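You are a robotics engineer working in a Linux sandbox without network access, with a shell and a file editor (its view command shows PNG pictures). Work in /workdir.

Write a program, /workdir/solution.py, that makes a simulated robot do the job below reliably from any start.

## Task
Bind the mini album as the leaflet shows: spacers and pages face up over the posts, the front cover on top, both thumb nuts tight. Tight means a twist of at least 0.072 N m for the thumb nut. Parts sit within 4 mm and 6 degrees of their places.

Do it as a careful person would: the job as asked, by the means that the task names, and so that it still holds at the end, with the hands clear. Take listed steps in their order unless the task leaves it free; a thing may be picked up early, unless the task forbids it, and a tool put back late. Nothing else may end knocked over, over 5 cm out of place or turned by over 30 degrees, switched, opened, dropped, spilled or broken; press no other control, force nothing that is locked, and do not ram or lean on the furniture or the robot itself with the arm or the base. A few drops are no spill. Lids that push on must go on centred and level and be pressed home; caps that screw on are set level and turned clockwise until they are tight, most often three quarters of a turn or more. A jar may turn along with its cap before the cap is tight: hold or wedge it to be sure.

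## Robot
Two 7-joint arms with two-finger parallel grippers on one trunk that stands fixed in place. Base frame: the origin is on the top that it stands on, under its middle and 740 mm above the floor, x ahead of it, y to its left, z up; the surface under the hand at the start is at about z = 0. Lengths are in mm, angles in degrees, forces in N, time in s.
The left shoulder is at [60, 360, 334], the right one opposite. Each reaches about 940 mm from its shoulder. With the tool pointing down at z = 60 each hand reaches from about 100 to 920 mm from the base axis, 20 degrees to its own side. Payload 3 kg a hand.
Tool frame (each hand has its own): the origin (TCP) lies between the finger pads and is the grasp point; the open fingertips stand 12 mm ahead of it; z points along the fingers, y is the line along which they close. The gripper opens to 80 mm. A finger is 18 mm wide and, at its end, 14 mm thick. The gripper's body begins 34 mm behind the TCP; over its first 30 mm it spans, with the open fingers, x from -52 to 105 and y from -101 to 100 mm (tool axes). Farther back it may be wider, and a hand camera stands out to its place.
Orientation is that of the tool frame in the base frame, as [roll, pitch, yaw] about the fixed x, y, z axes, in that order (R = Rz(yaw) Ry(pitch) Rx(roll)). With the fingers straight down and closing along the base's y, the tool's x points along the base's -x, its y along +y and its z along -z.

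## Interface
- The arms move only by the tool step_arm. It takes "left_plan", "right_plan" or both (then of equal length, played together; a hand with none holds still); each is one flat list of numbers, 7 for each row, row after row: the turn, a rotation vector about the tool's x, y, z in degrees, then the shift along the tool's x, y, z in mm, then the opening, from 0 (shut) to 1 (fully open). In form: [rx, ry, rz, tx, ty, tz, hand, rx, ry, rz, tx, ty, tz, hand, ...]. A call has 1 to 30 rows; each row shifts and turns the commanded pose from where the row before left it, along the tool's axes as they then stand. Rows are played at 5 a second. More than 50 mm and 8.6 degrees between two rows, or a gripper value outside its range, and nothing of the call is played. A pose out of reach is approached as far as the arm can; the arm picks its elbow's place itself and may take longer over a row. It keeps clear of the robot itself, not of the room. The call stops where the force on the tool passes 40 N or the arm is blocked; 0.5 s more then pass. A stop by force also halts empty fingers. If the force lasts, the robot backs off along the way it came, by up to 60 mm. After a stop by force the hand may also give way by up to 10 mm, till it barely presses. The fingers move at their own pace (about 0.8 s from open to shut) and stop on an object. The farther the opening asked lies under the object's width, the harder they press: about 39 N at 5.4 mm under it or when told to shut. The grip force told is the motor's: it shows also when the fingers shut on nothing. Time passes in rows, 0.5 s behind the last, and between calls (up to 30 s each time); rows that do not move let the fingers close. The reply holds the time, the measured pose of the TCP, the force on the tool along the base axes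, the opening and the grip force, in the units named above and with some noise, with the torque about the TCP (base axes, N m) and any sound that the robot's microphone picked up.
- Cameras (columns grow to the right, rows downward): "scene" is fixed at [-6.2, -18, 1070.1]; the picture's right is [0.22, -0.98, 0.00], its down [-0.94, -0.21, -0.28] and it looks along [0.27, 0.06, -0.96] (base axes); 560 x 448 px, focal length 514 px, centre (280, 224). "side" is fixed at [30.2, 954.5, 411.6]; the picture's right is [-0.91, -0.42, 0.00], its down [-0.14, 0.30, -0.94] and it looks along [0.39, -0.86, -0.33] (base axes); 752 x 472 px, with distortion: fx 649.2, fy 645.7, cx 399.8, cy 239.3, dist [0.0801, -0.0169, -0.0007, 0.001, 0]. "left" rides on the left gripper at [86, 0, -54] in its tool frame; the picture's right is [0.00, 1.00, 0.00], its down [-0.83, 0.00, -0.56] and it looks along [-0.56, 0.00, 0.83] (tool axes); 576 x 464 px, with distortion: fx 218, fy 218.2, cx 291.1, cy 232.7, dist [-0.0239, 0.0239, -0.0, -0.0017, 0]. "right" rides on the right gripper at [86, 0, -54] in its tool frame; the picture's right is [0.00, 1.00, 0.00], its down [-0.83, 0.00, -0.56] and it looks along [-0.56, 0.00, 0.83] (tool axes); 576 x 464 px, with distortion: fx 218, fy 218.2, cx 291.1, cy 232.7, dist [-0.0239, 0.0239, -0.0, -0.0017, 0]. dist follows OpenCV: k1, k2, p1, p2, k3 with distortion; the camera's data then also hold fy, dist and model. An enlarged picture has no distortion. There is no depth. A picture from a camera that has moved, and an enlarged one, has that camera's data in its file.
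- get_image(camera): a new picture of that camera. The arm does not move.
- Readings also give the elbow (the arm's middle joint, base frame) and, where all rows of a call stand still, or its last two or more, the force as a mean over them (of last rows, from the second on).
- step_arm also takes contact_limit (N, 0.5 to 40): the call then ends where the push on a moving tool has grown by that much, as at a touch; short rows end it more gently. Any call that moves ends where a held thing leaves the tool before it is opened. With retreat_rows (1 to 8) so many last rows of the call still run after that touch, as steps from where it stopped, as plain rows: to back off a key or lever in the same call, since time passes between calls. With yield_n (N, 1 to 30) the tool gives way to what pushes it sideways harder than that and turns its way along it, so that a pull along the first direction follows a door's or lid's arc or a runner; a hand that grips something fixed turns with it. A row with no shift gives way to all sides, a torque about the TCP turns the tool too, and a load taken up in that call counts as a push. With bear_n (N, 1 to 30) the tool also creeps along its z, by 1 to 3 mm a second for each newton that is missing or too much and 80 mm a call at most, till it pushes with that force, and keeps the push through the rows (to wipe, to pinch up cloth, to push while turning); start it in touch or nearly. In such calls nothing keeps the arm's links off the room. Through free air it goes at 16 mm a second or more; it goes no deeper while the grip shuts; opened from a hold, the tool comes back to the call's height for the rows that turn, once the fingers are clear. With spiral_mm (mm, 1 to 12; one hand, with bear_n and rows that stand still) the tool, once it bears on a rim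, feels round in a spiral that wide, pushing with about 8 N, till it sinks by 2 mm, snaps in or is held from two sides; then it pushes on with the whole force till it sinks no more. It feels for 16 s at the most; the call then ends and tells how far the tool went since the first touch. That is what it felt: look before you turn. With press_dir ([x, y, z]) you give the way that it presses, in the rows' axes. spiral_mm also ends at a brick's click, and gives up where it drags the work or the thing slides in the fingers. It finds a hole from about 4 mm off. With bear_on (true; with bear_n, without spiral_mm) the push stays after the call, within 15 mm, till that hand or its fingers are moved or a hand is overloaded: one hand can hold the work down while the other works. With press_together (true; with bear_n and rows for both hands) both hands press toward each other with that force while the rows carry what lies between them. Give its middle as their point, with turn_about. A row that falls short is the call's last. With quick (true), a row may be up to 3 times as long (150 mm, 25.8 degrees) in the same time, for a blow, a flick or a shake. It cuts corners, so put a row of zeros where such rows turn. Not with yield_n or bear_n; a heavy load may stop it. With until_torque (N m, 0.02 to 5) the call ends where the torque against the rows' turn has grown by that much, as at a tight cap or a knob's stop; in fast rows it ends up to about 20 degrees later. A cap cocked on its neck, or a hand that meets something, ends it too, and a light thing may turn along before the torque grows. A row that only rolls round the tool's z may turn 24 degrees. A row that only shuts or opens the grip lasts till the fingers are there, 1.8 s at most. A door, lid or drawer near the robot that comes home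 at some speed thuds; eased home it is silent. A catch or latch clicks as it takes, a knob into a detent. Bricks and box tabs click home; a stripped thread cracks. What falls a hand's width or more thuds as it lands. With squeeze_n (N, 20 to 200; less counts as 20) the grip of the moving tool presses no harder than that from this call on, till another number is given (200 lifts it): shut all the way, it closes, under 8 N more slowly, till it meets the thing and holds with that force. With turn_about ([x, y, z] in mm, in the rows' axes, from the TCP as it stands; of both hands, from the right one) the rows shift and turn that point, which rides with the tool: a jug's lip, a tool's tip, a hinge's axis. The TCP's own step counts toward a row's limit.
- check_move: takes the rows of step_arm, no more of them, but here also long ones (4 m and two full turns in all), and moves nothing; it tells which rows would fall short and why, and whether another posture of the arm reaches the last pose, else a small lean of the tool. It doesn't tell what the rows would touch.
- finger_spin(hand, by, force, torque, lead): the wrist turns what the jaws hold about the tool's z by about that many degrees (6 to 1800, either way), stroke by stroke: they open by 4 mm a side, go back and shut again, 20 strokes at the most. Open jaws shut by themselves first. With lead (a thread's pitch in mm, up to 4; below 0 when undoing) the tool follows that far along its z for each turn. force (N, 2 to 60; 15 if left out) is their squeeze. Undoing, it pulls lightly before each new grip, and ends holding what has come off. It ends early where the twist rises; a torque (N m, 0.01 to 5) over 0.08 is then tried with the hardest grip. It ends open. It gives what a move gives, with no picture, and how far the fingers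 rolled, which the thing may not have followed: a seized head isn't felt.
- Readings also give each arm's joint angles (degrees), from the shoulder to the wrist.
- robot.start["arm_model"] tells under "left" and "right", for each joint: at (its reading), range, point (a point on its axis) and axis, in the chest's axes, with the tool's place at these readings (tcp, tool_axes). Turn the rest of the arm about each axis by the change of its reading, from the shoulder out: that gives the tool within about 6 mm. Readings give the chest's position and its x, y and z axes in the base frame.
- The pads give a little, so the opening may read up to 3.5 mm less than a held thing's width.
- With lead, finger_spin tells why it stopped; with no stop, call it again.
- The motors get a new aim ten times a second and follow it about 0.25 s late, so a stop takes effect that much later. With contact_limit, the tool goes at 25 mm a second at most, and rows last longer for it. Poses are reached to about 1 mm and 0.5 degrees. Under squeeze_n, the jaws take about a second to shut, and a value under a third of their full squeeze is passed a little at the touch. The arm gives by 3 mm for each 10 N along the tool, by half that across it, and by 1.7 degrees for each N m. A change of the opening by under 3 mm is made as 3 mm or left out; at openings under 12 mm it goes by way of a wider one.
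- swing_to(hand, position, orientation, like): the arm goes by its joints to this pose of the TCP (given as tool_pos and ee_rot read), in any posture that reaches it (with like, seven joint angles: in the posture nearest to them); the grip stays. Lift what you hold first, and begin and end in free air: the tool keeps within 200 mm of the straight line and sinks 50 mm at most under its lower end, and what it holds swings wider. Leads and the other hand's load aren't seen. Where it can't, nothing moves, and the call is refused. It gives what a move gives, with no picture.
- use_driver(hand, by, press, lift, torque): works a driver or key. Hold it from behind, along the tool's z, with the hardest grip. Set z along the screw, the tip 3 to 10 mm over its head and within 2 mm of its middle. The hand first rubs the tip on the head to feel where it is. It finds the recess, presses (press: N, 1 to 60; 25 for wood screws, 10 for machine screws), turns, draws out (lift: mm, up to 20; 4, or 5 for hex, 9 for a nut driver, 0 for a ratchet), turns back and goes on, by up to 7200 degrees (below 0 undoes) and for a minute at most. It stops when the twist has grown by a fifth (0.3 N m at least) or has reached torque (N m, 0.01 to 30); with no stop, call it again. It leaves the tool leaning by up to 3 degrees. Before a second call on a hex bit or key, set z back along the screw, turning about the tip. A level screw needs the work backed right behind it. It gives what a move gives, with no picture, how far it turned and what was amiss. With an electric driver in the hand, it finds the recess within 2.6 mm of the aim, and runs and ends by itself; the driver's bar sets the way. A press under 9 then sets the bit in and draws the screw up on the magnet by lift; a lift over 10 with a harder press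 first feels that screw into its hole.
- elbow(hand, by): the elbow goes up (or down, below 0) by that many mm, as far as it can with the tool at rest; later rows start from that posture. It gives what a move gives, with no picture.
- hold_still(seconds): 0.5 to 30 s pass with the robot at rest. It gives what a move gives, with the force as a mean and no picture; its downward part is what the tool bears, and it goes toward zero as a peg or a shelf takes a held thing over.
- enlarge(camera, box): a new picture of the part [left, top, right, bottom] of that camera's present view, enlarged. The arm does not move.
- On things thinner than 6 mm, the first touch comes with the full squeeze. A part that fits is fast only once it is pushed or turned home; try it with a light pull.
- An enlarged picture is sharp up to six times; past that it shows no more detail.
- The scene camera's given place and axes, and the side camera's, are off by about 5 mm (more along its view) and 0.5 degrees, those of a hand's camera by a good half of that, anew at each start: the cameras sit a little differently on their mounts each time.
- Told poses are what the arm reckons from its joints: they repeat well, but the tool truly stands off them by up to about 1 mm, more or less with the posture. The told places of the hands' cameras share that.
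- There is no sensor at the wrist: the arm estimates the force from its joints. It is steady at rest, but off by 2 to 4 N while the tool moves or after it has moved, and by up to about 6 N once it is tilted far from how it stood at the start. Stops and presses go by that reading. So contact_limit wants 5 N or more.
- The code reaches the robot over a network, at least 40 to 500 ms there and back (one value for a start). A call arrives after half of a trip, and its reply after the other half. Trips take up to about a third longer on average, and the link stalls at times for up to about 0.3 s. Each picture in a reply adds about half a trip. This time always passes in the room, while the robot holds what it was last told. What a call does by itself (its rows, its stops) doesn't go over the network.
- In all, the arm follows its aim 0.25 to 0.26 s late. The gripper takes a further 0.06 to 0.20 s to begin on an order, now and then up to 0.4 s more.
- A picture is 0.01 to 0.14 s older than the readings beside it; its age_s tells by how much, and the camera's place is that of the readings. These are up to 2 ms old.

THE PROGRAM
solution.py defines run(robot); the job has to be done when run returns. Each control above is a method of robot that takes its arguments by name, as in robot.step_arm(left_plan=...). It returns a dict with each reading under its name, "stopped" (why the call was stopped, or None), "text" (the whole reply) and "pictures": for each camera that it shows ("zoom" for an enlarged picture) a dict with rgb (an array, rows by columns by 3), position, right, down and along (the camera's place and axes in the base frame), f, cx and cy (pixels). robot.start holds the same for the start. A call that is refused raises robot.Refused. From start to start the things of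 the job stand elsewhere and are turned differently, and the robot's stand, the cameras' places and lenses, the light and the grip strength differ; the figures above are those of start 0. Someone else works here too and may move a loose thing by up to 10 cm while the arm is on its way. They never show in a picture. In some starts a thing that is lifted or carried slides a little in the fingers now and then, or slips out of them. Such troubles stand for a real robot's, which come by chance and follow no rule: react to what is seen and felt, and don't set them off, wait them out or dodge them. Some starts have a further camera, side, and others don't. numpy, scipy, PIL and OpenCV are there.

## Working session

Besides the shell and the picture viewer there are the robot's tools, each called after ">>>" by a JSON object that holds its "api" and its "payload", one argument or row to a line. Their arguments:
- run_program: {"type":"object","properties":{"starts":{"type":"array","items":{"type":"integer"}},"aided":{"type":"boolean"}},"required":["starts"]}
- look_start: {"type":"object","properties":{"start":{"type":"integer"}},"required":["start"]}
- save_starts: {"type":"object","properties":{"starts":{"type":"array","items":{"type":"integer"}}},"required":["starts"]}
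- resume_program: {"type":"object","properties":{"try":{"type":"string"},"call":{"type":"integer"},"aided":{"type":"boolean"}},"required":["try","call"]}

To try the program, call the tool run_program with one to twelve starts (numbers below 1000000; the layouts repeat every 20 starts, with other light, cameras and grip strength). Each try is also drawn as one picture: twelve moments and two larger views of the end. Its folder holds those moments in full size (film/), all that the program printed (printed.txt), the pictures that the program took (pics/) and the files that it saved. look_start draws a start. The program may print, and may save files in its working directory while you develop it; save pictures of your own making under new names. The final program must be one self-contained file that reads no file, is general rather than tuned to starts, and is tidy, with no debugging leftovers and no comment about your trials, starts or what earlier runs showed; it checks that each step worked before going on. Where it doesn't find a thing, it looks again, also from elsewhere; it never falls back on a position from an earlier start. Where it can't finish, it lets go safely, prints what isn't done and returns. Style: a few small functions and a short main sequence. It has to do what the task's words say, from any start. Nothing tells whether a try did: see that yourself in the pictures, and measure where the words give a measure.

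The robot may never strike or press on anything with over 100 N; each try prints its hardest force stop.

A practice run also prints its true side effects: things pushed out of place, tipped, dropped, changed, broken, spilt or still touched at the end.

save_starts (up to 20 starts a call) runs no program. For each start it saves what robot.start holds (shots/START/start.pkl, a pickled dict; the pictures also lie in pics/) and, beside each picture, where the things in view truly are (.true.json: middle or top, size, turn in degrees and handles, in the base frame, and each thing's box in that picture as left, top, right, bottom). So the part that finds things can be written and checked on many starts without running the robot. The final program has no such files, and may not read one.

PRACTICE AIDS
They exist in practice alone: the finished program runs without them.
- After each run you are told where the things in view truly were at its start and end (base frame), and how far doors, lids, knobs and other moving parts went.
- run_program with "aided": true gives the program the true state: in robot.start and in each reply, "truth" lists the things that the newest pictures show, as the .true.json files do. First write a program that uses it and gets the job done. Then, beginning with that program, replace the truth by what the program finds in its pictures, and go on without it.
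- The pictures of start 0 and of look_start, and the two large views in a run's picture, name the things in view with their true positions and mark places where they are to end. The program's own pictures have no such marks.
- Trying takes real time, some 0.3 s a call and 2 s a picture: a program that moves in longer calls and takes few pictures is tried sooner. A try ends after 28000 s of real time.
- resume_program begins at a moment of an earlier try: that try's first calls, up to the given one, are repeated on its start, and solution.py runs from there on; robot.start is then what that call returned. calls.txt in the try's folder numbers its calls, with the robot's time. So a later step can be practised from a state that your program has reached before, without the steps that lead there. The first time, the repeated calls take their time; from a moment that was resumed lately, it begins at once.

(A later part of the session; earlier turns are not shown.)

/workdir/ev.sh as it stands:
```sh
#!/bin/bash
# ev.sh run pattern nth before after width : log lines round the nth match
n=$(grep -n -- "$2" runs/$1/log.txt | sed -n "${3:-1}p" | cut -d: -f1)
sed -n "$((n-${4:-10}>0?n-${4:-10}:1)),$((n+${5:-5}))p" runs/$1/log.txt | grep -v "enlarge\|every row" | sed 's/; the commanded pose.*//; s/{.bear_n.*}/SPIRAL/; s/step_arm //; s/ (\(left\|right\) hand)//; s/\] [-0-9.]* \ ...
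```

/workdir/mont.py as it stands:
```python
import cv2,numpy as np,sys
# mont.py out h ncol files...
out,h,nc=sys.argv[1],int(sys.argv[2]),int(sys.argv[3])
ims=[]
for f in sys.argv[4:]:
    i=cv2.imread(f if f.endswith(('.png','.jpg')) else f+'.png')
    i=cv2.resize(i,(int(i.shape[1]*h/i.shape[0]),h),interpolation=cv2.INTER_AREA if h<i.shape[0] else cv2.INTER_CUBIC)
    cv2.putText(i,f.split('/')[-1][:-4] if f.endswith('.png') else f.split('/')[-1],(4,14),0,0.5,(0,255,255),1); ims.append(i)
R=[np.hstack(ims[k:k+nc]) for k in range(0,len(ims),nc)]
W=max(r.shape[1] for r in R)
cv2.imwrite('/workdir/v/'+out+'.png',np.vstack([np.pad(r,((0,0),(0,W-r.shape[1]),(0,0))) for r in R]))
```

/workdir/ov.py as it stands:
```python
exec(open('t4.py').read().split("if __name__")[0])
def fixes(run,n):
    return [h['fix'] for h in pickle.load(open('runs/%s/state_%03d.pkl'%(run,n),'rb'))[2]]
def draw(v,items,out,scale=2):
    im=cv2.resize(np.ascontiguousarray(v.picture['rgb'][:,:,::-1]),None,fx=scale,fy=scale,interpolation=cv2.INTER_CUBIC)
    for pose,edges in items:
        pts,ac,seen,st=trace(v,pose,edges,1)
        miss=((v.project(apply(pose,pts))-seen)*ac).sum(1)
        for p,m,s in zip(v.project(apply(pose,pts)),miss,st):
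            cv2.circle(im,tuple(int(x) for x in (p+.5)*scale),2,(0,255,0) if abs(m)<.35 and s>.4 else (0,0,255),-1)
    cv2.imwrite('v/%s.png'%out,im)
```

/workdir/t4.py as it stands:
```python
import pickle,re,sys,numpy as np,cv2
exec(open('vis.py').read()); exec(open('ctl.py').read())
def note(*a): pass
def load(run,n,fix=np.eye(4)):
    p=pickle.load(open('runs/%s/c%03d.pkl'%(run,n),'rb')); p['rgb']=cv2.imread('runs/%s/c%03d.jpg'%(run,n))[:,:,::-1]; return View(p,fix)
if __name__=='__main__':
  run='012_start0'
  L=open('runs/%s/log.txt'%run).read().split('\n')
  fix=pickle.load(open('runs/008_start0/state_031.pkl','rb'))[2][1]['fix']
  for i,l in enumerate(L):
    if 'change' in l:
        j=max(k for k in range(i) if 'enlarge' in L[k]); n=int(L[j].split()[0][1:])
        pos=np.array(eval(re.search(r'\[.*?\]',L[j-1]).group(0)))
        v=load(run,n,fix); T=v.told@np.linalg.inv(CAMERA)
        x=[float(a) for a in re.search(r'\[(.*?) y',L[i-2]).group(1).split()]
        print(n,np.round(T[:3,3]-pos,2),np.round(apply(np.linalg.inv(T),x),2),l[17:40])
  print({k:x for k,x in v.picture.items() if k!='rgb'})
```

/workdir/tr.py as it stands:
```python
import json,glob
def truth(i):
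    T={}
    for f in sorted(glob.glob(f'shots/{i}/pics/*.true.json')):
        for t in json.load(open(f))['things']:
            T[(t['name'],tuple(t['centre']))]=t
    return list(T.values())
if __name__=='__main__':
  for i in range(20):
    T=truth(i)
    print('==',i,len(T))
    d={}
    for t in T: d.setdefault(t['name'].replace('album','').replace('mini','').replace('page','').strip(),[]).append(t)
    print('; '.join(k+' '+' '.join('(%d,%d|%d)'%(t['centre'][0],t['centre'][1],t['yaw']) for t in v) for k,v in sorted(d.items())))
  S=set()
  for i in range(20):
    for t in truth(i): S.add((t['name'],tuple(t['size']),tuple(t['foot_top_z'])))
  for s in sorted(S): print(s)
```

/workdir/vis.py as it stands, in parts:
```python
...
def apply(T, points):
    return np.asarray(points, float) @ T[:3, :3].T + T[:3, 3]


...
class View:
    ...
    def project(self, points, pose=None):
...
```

View /workdir/v/m.png

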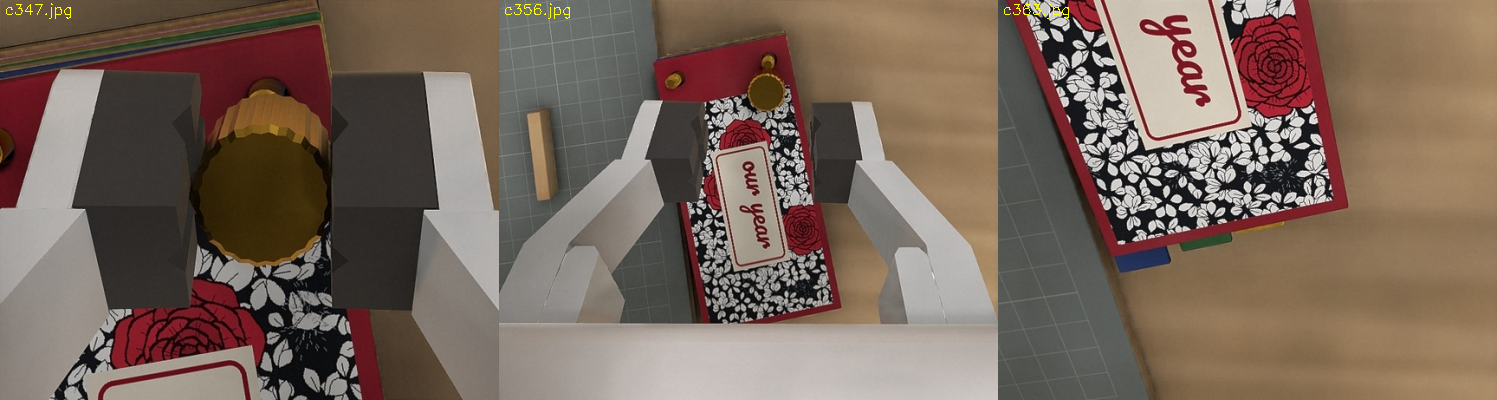

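```bash
cd /workdir; echo "--- 8"; ./ev.sh 031_start8 '!!!!! the fingers' 1 20 8 200 | grep -v "^#.*check_move"; grep -A3 '!!!!! the fingers' runs/031_start8/log.txt | cut -c1-330; echo "--- 9"; ./ev.sh 031_start9 '!!!!! the fingers' 1 9 24 170 | grep -v "^#.*check_move"
```

```text
--- 8
  posts 0.98 [0.1 -0.2 -0.0 y0.2 t0.0] album [336.3 109.9 0.7 y-89.8 t0.0]
===== blue call 203
#204 R  [336.8, 159.4, 118.5] [1.4, 0.3, 0.5] 30.30 0.0
#205 R  [344.2, -174.1, 214.2] [-1.5, -0.6, 1.4] 30.30 0.0
#206 elbow R {'by': 200} [344.4, -174.1, 214.1] [-0.4, -0.5, 0.8] 30.30 0.0 right hand out of reach, approached as far as the arm can: row 1
#207 R  [350.9, -470.6, 299.7] [0.2, -0.8, 0.1] 30.30 0.0
#208 swing_to R  [351.2, -470.6, 299.4] [1.1, -0.6, -0.2] 30.30 0.1
  grip Grip(hand='left', x=-30, y=0, heading=0, pitch=35, width=58)
#214 L  [215.1, 424.2, 89.2] [-0.8, -3.0, -0.3] 76.20 0.1
#215 L  [215.2, 423.4, 69.2] [-0.9, -2.2, 2.5] 76.20 0.0
   locate blue 0 score 0.93 agree 0.94 [209.7 390.5 17.2 y-90.9 t0.0]
#217 L T [212.9, 422.3, 45.4] [-2.1, -2.4, 3.4] 76.20 0.0 left hand out of reach, approached as far as the arm can: row 8 (row 8: the arm would meet the robot's body; short by 4.0 mm and 0.0 degrees)
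#218 L T [212.8, 422.4, 40.8] [-1.6, -2.7, 2.3] 76.20 0.0
#219 L G [212.8, 422.3, 40.7] [-1.7, -2.6, 2.4] 0.00 19.4
!!!!! the fingers missed the blue part
#220 L  [212.8, 422.3, 40.7] [-1.7, -2.6, 2.3] 0.00 19.2 left hand out of reach, approached as far as the arm can: row 1 (row 1: the arm would meet the robot's body; short by 17.0 mm and 0.0 degrees)
#221 L  [212.8, 422.3, 40.7] [-1.7, -2.6, 2.3] 0.00 19.9 left hand out of reach, approached as far as the arm can: row 1 (row 1: the arm would meet the robot's body; short by 16.0 mm and 0.0 degrees)
!!!!! the left hand cannot reach [210. 420.  90.]
#222 L  [212.9, 422.3, 41.8] [-1.1, -1.8, 2.2] 0.00 18.8 left hand out of reach, approached as far as the arm can: row 1 (row 1: the arm would meet the robot's body; short by 15.0 mm and 0.0 degrees)
#223 L  [212.8, 422.2, 41.7] [-1.2, -1.8, 2.2] 0.00 19.6 left hand out of reach, approached as far as the arm can: row 1 (row 1: the arm would meet the robot's body; short by 16.0 mm and 0.0 degrees)
!!!!! the left hand cannot reach [213. 422.  90.]
#224 L  [212.8, 422.2, 41.7] [-1.2, -1.8, 2.2] 0.00 19.5 left hand out of reach, approached as far as the arm can: row 1 (row 1: the arm would meet the robot's body; short by 16.0 mm and 0.0 degrees)
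#225 L  [212.8, 422.2, 41.7] [-1.2, -1.8, 2.2] 0.00 19.3 left hand out of reach, approached as far as the arm can: row 1 (row 1: the arm would meet the robot's body; short by 16.0 mm and 0.0 degrees)
!!!!! the fingers missed the blue part
#220 step_arm L  [212.8, 422.3, 40.7] [-1.7, -2.6, 2.3] 0.00 19.20 0.21 [-111, -79, 108, 172, 97, 110, -16] left hand out of reach, approached as far as the arm can: row 1 (row 1: the arm would meet the robot's body; short by 17.0 mm and 0.0 degrees)
#221 step_arm L  [212.8, 422.3, 40.7] [-1.7, -2.6, 2.3] 0.00 19.90 0.20 [-111, -79, 108, 172, 97, 110, -16] left hand out of reach, approached as far as the arm can: row 1 (row 1: the arm would meet the robot's body; short by 16.0 mm and 0.0 degrees)
!!!!! the left hand cannot reach [210. 420.  90.]
--- 9
  grip Grip(hand='left', x=33.0, y=0, heading=-90, pitch=39, width=32.0)
#216 L  [210.9, 314.2, 90.7] [1.0, -1.5, 0.1] 50.10 0.0
#217 L  [211.2, 314.2, 76.9] [-0.2, -0.3, -0.6] 50.10 0.0
   locate blue None score 1 agree 0.85 [211.6 348.0 17.2 y-91.0 t0.0]
#219 L T [210.1, 314.3, 33.4] [0.5, -0.3, 0.3] 50.10 0.2
#220 L T [210.1, 314.3, 32.4] [1.2, -0.2, 0.1] 50.10 0.0
#221 L G [210.1, 314.3, 32.4] [0.3, -0.3, 0.9] 0.00 18.7
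!!!!! the fingers missed the blue part
#222 L  [210.0, 314.3, 91.4] [1.3, -0.3, 0.6] 0.00 19.2
#223 L  [210.1, 314.1, 121.5] [-0.9, -0.3, -1.2] 0.00 18.7
#224 L  [419.1, 498.9, 401.8] [-1.3, 0.8, -1.4] 0.00 18.6
#225 R  [366.3, 88.9, 100.1] [-0.1, 0.2, 0.6] 79.80 0.1
   locate blue 0 score 0.08 agree 0.69 [336.8 89.5 20.7 y-90.9 t2.2]
  seated [-0.4 0.4 -3.2 y0.4 t2.2]
  posts 0.99 [-0.0 0.1 0.0 y-0.1 t0.0] album [336.8 89.5 0.9 y-91.0 t0.0]
===== spacer call 226
  grip Grip(hand='right', x=0, y=0, heading=90, pitch=35, width=18)
#228 R  [278.2, -134.0, 93.6] [0.8, 0.3, 1.0] 79.80 0.0
#229 elbow R {'by': 200} [278.2, -134.0, 93.6] [0.8, 0.4, 1.0] 79.80 0.1 right hand out of reach, approached as far as the arm can: row 1
#230 R  [219.3, -283.0, 89.8] [-0.2, 1.3, 1.0] 35.80 0.1
#231 R  [219.3, -282.8, 71.7] [0.6, 0.3, 0.1] 35.80 0.1
   locate spacer None score 1 agree 0.96 [219.2 -282.4 17.5 y86.4 t0.0]
#233 R T [219.5, -283.0, 28.4] [0.8, 1.5, 0.9] 35.80 0.0
#234 R T [219.5, -283.1, 26.6] [0.6, 0.7, 0.7] 35.80 0.0
#235 R G [219.5, -283.1, 26.5] [0.5, 0.8, 0.7] 17.30 25.9
#236 R  [219.3, -283.2, 66.1] [2.0, 0.7, -1.0] 17.30 26.0
#237 R  [393.1, 135.6, 91.5] [0.2, -0.8, 0.5] 17.30 25.8
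   locate blue None score 1 agree 0.88 [337.0 89.7 20.0 y-90.8 t0.0]
```

```bash
cd /workdir; for r in 030_start5 031_start5 030_start8 031_start8 030_start9 031_start9 030_start15 031_start15 031_start1 031_start0; do echo "-- $r"; awk '/===== blue/{f=1} f' runs/$r/log.txt | awk '/  grip Grip/{g++} g==1' | head -9 | grep "grip\| L " | grep -v enlarge | sed 's/step_arm L//; s/{[^}]*}//; s/\] \[[^]]*\] \([0-9.]*\) [0-9.]* [-0-9.]*/] \1/; s/Grip.hand=.left.,//' | cut -c1-100 | sed -n '1,2p;4,6p'; done; python3 - <<'EOF'
from tr import truth
print([(i,[t['centre'][:2]+[t['yaw']] for t in truth(i) if 'blue' in t['name']][0]) for i in range(20)])
EOF
```

```text
-- 030_start5
  grip  x=-30, y=0, heading=0, pitch=35, width=58)
#224   [209.2, 445.5, 89.3] 76.30 [-113, -41, 83, 174, 67, 76, -11]
#227   [212.6, 440.8, 25.4] 76.30 [-136, -38, 112, 169, 79, 68, -19]
#228   [212.6, 440.9, 25.4] 57.40 [-137, -38, 112, 169, 79, 68, -19]
#229   [212.2, 440.9, 65.5] 57.40 [-120, -36, 93, 172, 70, 70, -13]
-- 031_start5
  grip  x=-30, y=0, heading=0, pitch=35, width=58)
#216   [207.1, 446.1, 89.5] 76.30 [-113, -42, 83, 174, 67, 77, -11]
#219   [210.0, 442.8, 24.9] 76.30 [-137, -39, 113, 169, 79, 68, -20]
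#220   [210.0, 442.7, 24.9] 57.40 [-137, -39, 113, 169, 79, 68, -20]
#221   [210.6, 442.9, 64.8] 57.40 [-121, -36, 94, 172, 70, 70, -14]
-- 030_start8
  grip  x=-46, y=0, heading=0, pitch=39, width=58)
#291   [216.9, 437.2, 90.3] 76.00 [-104, -19, 67, 174, 52, 61, 0]
#294   [210.4, 435.2, 25.6] 76.00 [-146, -32, 117, 168, 74, 64, -18]
#295   [210.4, 435.2, 25.6] 57.50 [-146, -32, 117, 168, 74, 64, -18]
#296   [210.8, 435.0, 64.9] 57.50 [-126, -25, 93, 172, 64, 64, -9]
-- 031_start8
  grip  x=-30, y=0, heading=0, pitch=35, width=58)
#214   [215.1, 424.2, 89.2] 76.20 [-106, -93, 98, 174, 90, 126, -15]
#217   [212.9, 422.3, 45.4] 76.20 [-111, -79, 107, 173, 96, 111, -15] left hand out of reach, approa
#218   [212.8, 422.4, 40.8] 76.20 [-111, -79, 108, 172, 97, 110, -16]
#219   [212.8, 422.3, 40.7] 0.00 [-111, -79, 108, 172, 97, 110, -16]
-- 030_start9
  grip  x=33.0, y=0, heading=-90, pitch=39, width=32.0)
#212   [211.9, 314.6, 91.4] 50.10 [7, -7, 5, 173, 8, 54, 2]
#215   [210.7, 315.0, 31.5] 50.10 [7, 10, 5, 170, 9, 39, 1]
#216   [210.7, 315.0, 31.5] 30.40 [7, 10, 5, 170, 9, 39, 1]
#217   [210.4, 314.7, 71.1] 30.40 [7, -2, 5, 172, 9, 49, 2]
-- 031_start9
  grip  x=33.0, y=0, heading=-90, pitch=39, width=32.0)
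#216   [210.9, 314.2, 90.7] 50.10 [-1, -7, 13, 173, 10, 54, 2]
#219   [210.1, 314.3, 33.4] 50.10 [-2, 10, 12, 170, 7, 39, 4]
#220   [210.1, 314.3, 32.4] 50.10 [-2, 10, 12, 170, 7, 39, 4]
#221   [210.1, 314.3, 32.4] 0.00 [-2, 10, 12, 170, 7, 39, 4]
-- 030_start15
  grip  x=-46, y=0, heading=0, pitch=39, width=58)
#215   [213.2, 429.4, 89.0] 76.20 [-112, -32, 80, 174, 63, 72, -8]
#218   [212.3, 420.5, 24.1] 76.20 [-144, -31, 118, 169, 76, 64, -17]
#219   [212.4, 420.6, 24.9] 76.20 [-143, -31, 117, 169, 76, 64, -17]
#220   [212.4, 420.6, 24.8] 57.50 [-143, -31, 118, 169, 76, 64, -17]
-- 031_start15
  grip  x=-46, y=0, heading=0, pitch=39, width=58)
#209   [213.2, 428.0, 90.4] 76.20 [-112, -36, 81, 174, 64, 75, -9]
#212   [212.6, 420.7, 27.3] 76.20 [-140, -33, 115, 169, 77, 66, -17]
#213   [212.5, 420.9, 25.2] 76.20 [-141, -34, 116, 169, 78, 67, -18]
#214   [212.5, 420.9, 25.2] 57.50 [-141, -34, 116, 169, 78, 67, -18]
-- 031_start1
  grip  x=-30, y=0, heading=0, pitch=35, width=58)
#210   [263.0, 422.9, 90.3] 76.30 [-68, -11, 38, 174, 52, 49, 13]
#213   [262.6, 422.2, 25.3] 76.30 [-68, 13, 36, 170, 54, 28, 7]
#214   [262.6, 422.2, 25.3] 57.20 [-68, 13, 36, 170, 54, 28, 7]
#215   [262.3, 421.6, 65.3] 57.20 [-68, -2, 37, 173, 54, 41, 11]
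-- 031_start0
  grip  x=-46, y=0, heading=0, pitch=39, width=58)
#215   [248.5, 422.3, 91.4] 76.20 [-98, -19, 66, 174, 62, 61, 6]
#218   [254.2, 420.9, 26.8] 76.20 [-98, 21, 55, 172, 36, 24, 18]
#219   [254.0, 421.3, 26.2] 76.20 [-98, 21, 55, 172, 36, 24, 18]
#220   [254.0, 421.3, 26.2] 57.60 [-98, 21, 54, 172, 35, 24, 18]
[(0, [261.0, 372.0, -85.0]), (1, [266.0, 389.0, -87.0]), (2, [267.0, 386.0, -88.0]), (3, [217.0, 292.0, -79.0]), (4, [260.0, 366.0, -85.0]), (5, [209.0, 408.0, -94.0]), (6, [210.0, 469.0, -87.0]), (7, [257.0, 470.0, -97.0]), (8, [209.0, 386.0, -91.0]), (9, [212.0, 344.0, -91.0]), (10, [234.0, 385.0, -88.0]), (11, [264.0, 345.0, -87.0]), (12, [257.0, 346.0, -96.0]), (13, [273.0, 447.0, -90.0]), (14, [222.0, 294.0, -101.0]), (15, [211.0, 370.0, -91.0]), (16, [257.0, 465.0, -83.0]), (17, [258.0, 316.0, -81.0]), (18, [229.0, 284.0, -83.0]), (19, [266.0, 322.0, -89.0])]
```

```bash
cd /workdir; for r in 030_start5 031_start5 030_start8 031_start8 030_start9 031_start9 030_start15 031_start15; do echo -n "$r "; awk '/===== pink/{f=1} f' runs/$r/log.txt | awk '/  grip Grip/{g++} g==1' | grep "grip\|squeeze" | head -2 | sed 's/step_arm//; s/{[^}]*}//; s/\] \[[^]]*\] \([0-9.]*\) [0-9.]* [-0-9.]*/] \1/; s/Grip.hand=//; s/, y=0.*//' | cut -c1-100 | tr '\n' ' '; echo; done; python3 - <<'EOF'
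from tr import truth
print([(t['name'],t['size'],t['foot_top_z']) for t in truth(0) if 'page' in t['name']])
print([(i,[t['centre'][:2] for t in truth(i) if 'pink' in t['name']][0]) for i in range(20)])
EOF
echo "--- 15"; ./ev.sh 031_start15 '!!!!! the album' 1 6 3 150;  ./ev.sh 031_start15 '!!!!! the album' 2 6 3 150; ./ev.sh 031_start15 '!!!!! the nut' 1 8 14 150; for r in 1 5; do ./ev.sh 031_start$r '!!!!! the album' 1 3 0 150; done; cd runs; python3 ../mont.py m 400 3 031_start9/c218.jpg
```

```text
030_start5   grip 'right', x=-15 #78  R  [308.3, 373.3, 21.9] 57.40 [62, 69, 16, 57, -18, 57, -188] 
031_start5   grip 'right', x=-15 #78  R  [308.7, 373.0, 20.9] 57.40 [61, 69, 18, 57, -20, 57, -187] 
030_start8   grip 'right', x=-15 #76  R  [309.6, 356.3, 22.0] 57.10 [60, 64, 17, 65, -19, 53, -190] 
031_start8   grip 'right', x=-15 #80  R  [309.7, 356.0, 21.3] 57.10 [60, 64, 16, 65, -18, 52, -190] 
030_start9   grip 'left', x=-15 #70  L  [310.2, 316.3, 20.5] 57.00 [-69, -51, 115, 167, 104, 47, -143] 
031_start9   grip 'left', x=-15 #70  L  [310.8, 316.2, 22.5] 57.10 [-66, -56, 114, 168, 105, 51, -142] 
030_start15   grip 'left', x=30 #72  L  [310.1, 296.7, 21.3] 57.20 [-64, -52, 114, 167, 104, 48, -139] 
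031_start15   grip 'right', x=-15 #72  R  [312.2, 342.0, 20.3] 57.00 [60, 61, 15, 71, -18, 50, -190] 
[('pink album page', [124.0, 58.0, 5.0], [14.0, 19.0]), ('yellow album page', [124.0, 58.0, 5.0], [14.0, 19.0]), ('green album page', [124.0, 58.0, 5.0], [14.0, 19.0]), ('blue album page', [124.0, 58.0, 5.0], [14.0, 19.0])]
[(0, [365.0, 336.0]), (1, [368.0, 350.0]), (2, [369.0, 345.0]), (3, [324.0, 267.0]), (4, [363.0, 330.0]), (5, [306.0, 357.0]), (6, [312.0, 429.0]), (7, [350.0, 413.0]), (8, [309.0, 339.0]), (9, [311.0, 297.0]), (10, [336.0, 343.0]), (11, [367.0, 306.0]), (12, [352.0, 291.0]), (13, [373.0, 402.0]), (14, [312.0, 231.0]), (15, [310.0, 323.0]), (16, [362.0, 433.0]), (17, [364.0, 287.0]), (18, [334.0, 252.0]), (19, [366.0, 279.0])]
--- 15
#337 R SPIRAL [302.3, 18.7, 50.1] [2.4, 0.9, 8.0] 14.00 22.2 the right tool went since the first touch: [-0.1, -3.3, -0.1]
#338 R  [300.2, 17.8, 50.1] [0.4, 1.0, 0.7] 14.00 21.8
#339 R G [300.2, 17.9, 50.1] [-0.1, 0.5, 0.3] 27.00 0.1
#340 R  [300.2, 18.3, 104.8] [0.1, -0.5, -1.2] 27.00 0.0
   locate front 0 score 0.63 agree 0.34 [344.8 2.6 28.6 y-2.9 t0.0]
!!!!! the album is not where it was
#342 R  [300.2, 18.3, 104.8] [0.2, -0.4, -1.2] 27.00 0.1
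#343 R  [382.9, 18.8, 142.3] [-1.8, 0.0, 0.0] 79.80 0.0
#368 R T [292.9, 22.6, 45.8] [-0.1, 1.0, 0.9] 30.20 0.0
#369 finger_spin R {'by': 1800, 'force': 15, 'torque': 0.105, 'lead': 0.8} [293.7, 21.4, 44.2] [-0.4, 1.5, 0.1] 24.00 0.0 fingers rolled: 1002.0 strok
#370 R  [293.4, 21.6, 84.1] [-0.5, 0.5, -0.5] 24.00 0.1
#371 R  [293.6, 24.2, 86.2] [-1.2, 2.0, -0.3] 30.00 0.1
   locate front 0 score 0.78 agree 0.45 [341.3 -3.9 28.8 y-8.3 t0.0]
!!!!! the album is not where it was
#373 R  [293.6, 24.3, 90.8] [-1.4, 0.9, -1.3] 30.00 0.0
#374 R  [293.3, 24.2, 100.1] [-0.6, 1.7, -1.8] 30.00 0.0
#375 R  [380.7, 24.1, 139.8] [-0.1, 0.9, -0.8] 79.50 0.0
===== nut call 384
  grip Grip(hand='right', x=0, y=0, heading=180, pitch=35, width=15)
#386 R  [294.4, 23.8, 90.0] [-0.6, 0.3, -0.2] 23.20 0.0
#387 R  [312.6, -249.3, 90.4] [-0.5, 0.2, -0.4] 33.20 0.1
#388 R  [312.0, -249.1, 66.8] [0.1, -0.4, 0.9] 33.20 0.1
   locate nut 0 score 0.21 agree 0.40 [314.7 -248.2 18.0 y0.0 t0.0]
!!!!! the nut part is not where it was
#390 R  [312.6, -249.3, 90.0] [-0.5, -0.1, -0.9] 33.20 0.0
#391 R  [312.0, -249.3, 99.6] [-0.6, 0.1, -0.8] 33.20 0.0
#392 R  [338.1, -15.6, 108.6] [-1.7, 1.0, -1.2] 80.00 0.1
   locate front None score 1 agree 0.82 [340.8 -0.5 27.9 y-5.3 t0.0]
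  posts 0.95 [0.3 0.4 -0.0 y0.0 t0.0] album [341.1 -0.1 -1.1 y-5.3 t0.0]
   locate nut 0 score 0.45 agree 0.72 [309.9 -14.8 43.9 y-5.3 t0.0]
  seated [19.3 2.5 0.0 y-0.0 t0.0]
#394 R  [390.7, -15.3, 158.9] [-0.5, -0.2, -1.6] 80.00 0.1
  candidate 0.90 [291.2 29.0 18.0 y0.0 t0.0]
  candidate 0.61 [333.2 -3.0 18.0 y0.0 t0.0]
#396 R  [365.8, -2.6, 100.2] [-0.5, 0.2, 0.8] 80.00 0.0
#397 R  [365.7, -2.7, 97.2] [-1.0, 0.6, 0.8] 80.00 0.0
#381 R  [292.4, -39.3, 86.3] [1.6, -0.1, -1.4] 29.90 0.1
   locate front 0 score 0.79 agree 0.53 [344.4 -21.5 29.1 y2.2 t0.0]
!!!!! the album is not where it was
#338 R  [282.4, 4.1, 104.3] [-1.0, 1.3, -1.7] 27.30 0.1
   locate front 0 score 0.70 agree 0.55 [333.0 -15.4 29.1 y1.7 t0.0]
!!!!! the album is not where it was
```

```bash
cd /workdir; cat > t8.py <<'EOF'
exec(open('ov.py').read())
import glob
def F(run): 
    return [h['fix'] for h in pickle.load(open(sorted(glob.glob('runs/%s/state_*.pkl'%run))[-1],'rb'))[2]]
def M(run): 
    return [h['mount'] for h in pickle.load(open(sorted(glob.glob('runs/%s/state_*.pkl'%run))[-1],'rb'))[2]]
def blocks(w):
    g=w/2
    out=[[(x,y,-34) for x in (21,-300) for y in (-200,200)]]
    for s in (-1,1):
        pad=[(x,s*(g+y),z) for x in (-10,10) for y in (-.5,15) for z in (13,-9)]
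        out+=[pad,[(x,s*(g+y),-8) for x in (-10,10) for y in (4,16)]+[(x,s*y,-34) for x in (-14,14) for y in (14+.35*g,42+.6*g)]]
    return out
ims=[]
for run,n,w,h in (('030_start5',343,14.3,1),('031_start15',341,27,1),('031_start15',372,30,1),('031_start9',218,50,0),('031_start0',257,76,0),('031_start15',393,80,1)):
    v=load(run,n,F(run)[h]); T=v.told@np.linalg.inv(M(run)[h])
    im=np.ascontiguousarray(v.picture['rgb'][:,:,::-1])
    for b in blocks(w): cv2.polylines(im,[cv2.convexHull(v.project(apply(T,b)).astype(np.int32))],True,(0,255,0),1)
    cv2.imwrite('v/k%d.png'%len(ims),im); ims.append(1)
EOF
python3 t8.py; python3 mont.py m 380 3 v/k[0-5].png
```

```text
(no output)
```

View /workdir/v/m.png

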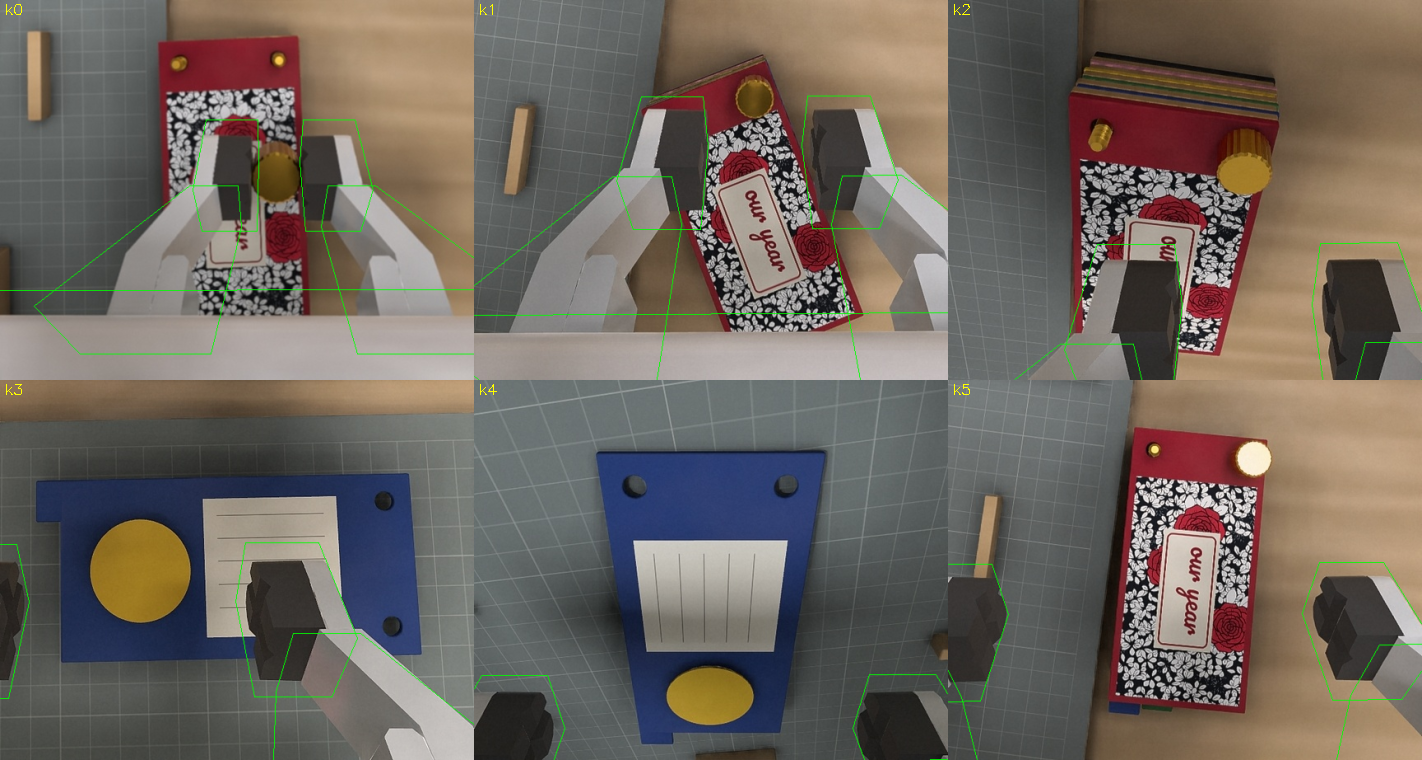

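```bash
cd /workdir; ./ev.sh 031_start15 '#337 ' 1 22 20 140 | grep -v "approach\|elbow"; grep -h "underside" runs/031_*/log.txt | awk '$3==32' | tr '\n' ';'; grep -h -A1 "locate nut" runs/031_*/log.txt | grep -B1 "in hand" | grep -v "^--" | awk '{printf "%s ", ($1=="locate"? $7 : $4" "$5";")}'
```

```text
   locate front 0 score 0.95 agree 0.74 [342.1 2.0 28.1 y-6.8 t0.0]
  posts 0.96 [0.2 0.1 0.0 y-0.2 t0.0] album [342.3 1.9 -0.9 y-7.0 t0.0]
#326 R  [299.0, 27.8, 67.3] [-0.1, 0.3, 0.2] 14.00 22.0
   locate nut 0 score 0.94 agree 0.77 [296.4 28.3 63.1 y-6.9 t0.0]
  in hand change [-1.2 0.2 0.0 y-0.0 t0.0]
#328 R  [300.0, 27.3, 54.3] [-0.6, 0.3, 1.8] 14.00 22.0
#329 R  [299.1, 26.9, 54.1] [-1.9, -0.4, 0.9] 14.00 22.3
#330 R  [299.7, 27.4, 54.0] [-1.3, -0.2, 2.4] 14.00 21.7
#331 R  [299.3, 26.7, 53.6] [-1.1, 0.7, 0.3] 14.00 22.1
#332 R T [299.8, 26.9, 50.9] [-0.4, 0.1, 0.8] 14.00 22.2 stopped in row 4: touch
  underside 35.66 32.00 False
#333 R SPIRAL [301.0, 24.4, 50.5] [1.7, 3.0, 7.8] 14.00 22.0 the right tool went since the first touch: [1.4, -2.6, -0.3]
#334 R  [299.2, 23.5, 50.7] [-0.2, 0.4, 0.2] 14.00 22.6
  underside 35.46 32.00 True
#335 R SPIRAL [301.6, 24.3, 50.2] [-3.0, 3.4, 8.8] 14.00 21.3 the right tool went since the first touch: [2.7, 0.7, -0.3]
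#336 R  [302.5, 22.0, 50.4] [-1.2, 1.0, -0.2] 14.00 21.9
  underside 35.17 32.00 True
#337 R SPIRAL [302.3, 18.7, 50.1] [2.4, 0.9, 8.0] 14.00 22.2 the right tool went since the first touch: [-0.1, -3.3, -0.1]
#338 R  [300.2, 17.8, 50.1] [0.4, 1.0, 0.7] 14.00 21.8
#339 R G [300.2, 17.9, 50.1] [-0.1, 0.5, 0.3] 27.00 0.1
#340 R  [300.2, 18.3, 104.8] [0.1, -0.5, -1.2] 27.00 0.0
   locate front 0 score 0.63 agree 0.34 [344.8 2.6 28.6 y-2.9 t0.0]
!!!!! the album is not where it was
#342 R  [300.2, 18.3, 104.8] [0.2, -0.4, -1.2] 27.00 0.1
#343 R  [382.9, 18.8, 142.3] [-1.8, 0.0, 0.0] 79.80 0.0
  candidate 0.95 [351.2 14.8 17.0 y20.0 t0.0]
#345 R  [374.9, 15.9, 100.2] [0.0, 0.7, 1.0] 79.80 0.1
   locate front 24 score 0.89 agree 0.58 [352.0 15.2 16.3 y21.3 t0.0]
#347 R  [343.2, 16.3, 111.9] [0.6, 1.0, -0.4] 79.80 0.0
   locate front 0 score 0.91 agree 0.79 [350.9 18.0 27.9 y21.3 t0.0]
  posts 0.49 [0.0 -0.5 -0.0 y0.5 t0.0] album [350.9 18.0 -1.1 y21.9 t0.0]
   locate nut None score 1 agree 1.00 [298.2 18.8 43.9 y21.3 t0.0]
  seated [0.2 -0.1 -0.0 y0.0 t0.0]
===== tighten call 348
  underside 37.55 32.00 False;  underside 32.65 32.00 True;  underside 34.65 32.00 False;  underside 33.51 32.00 True;  underside 35.66 32.00 False;  underside 35.46 32.00 True;  underside 35.17 32.00 True;  underside 33.02 32.00 False;  underside 33.02 32.00 True;0.65 [-3.6 1.8; 0.82 [-0.1 2.2; 0.78 [0.6 1.2; 0.77 [-1.2 0.2; 0.78 [0.7 0.2; 0.72 [0.4 -0.8; 
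```

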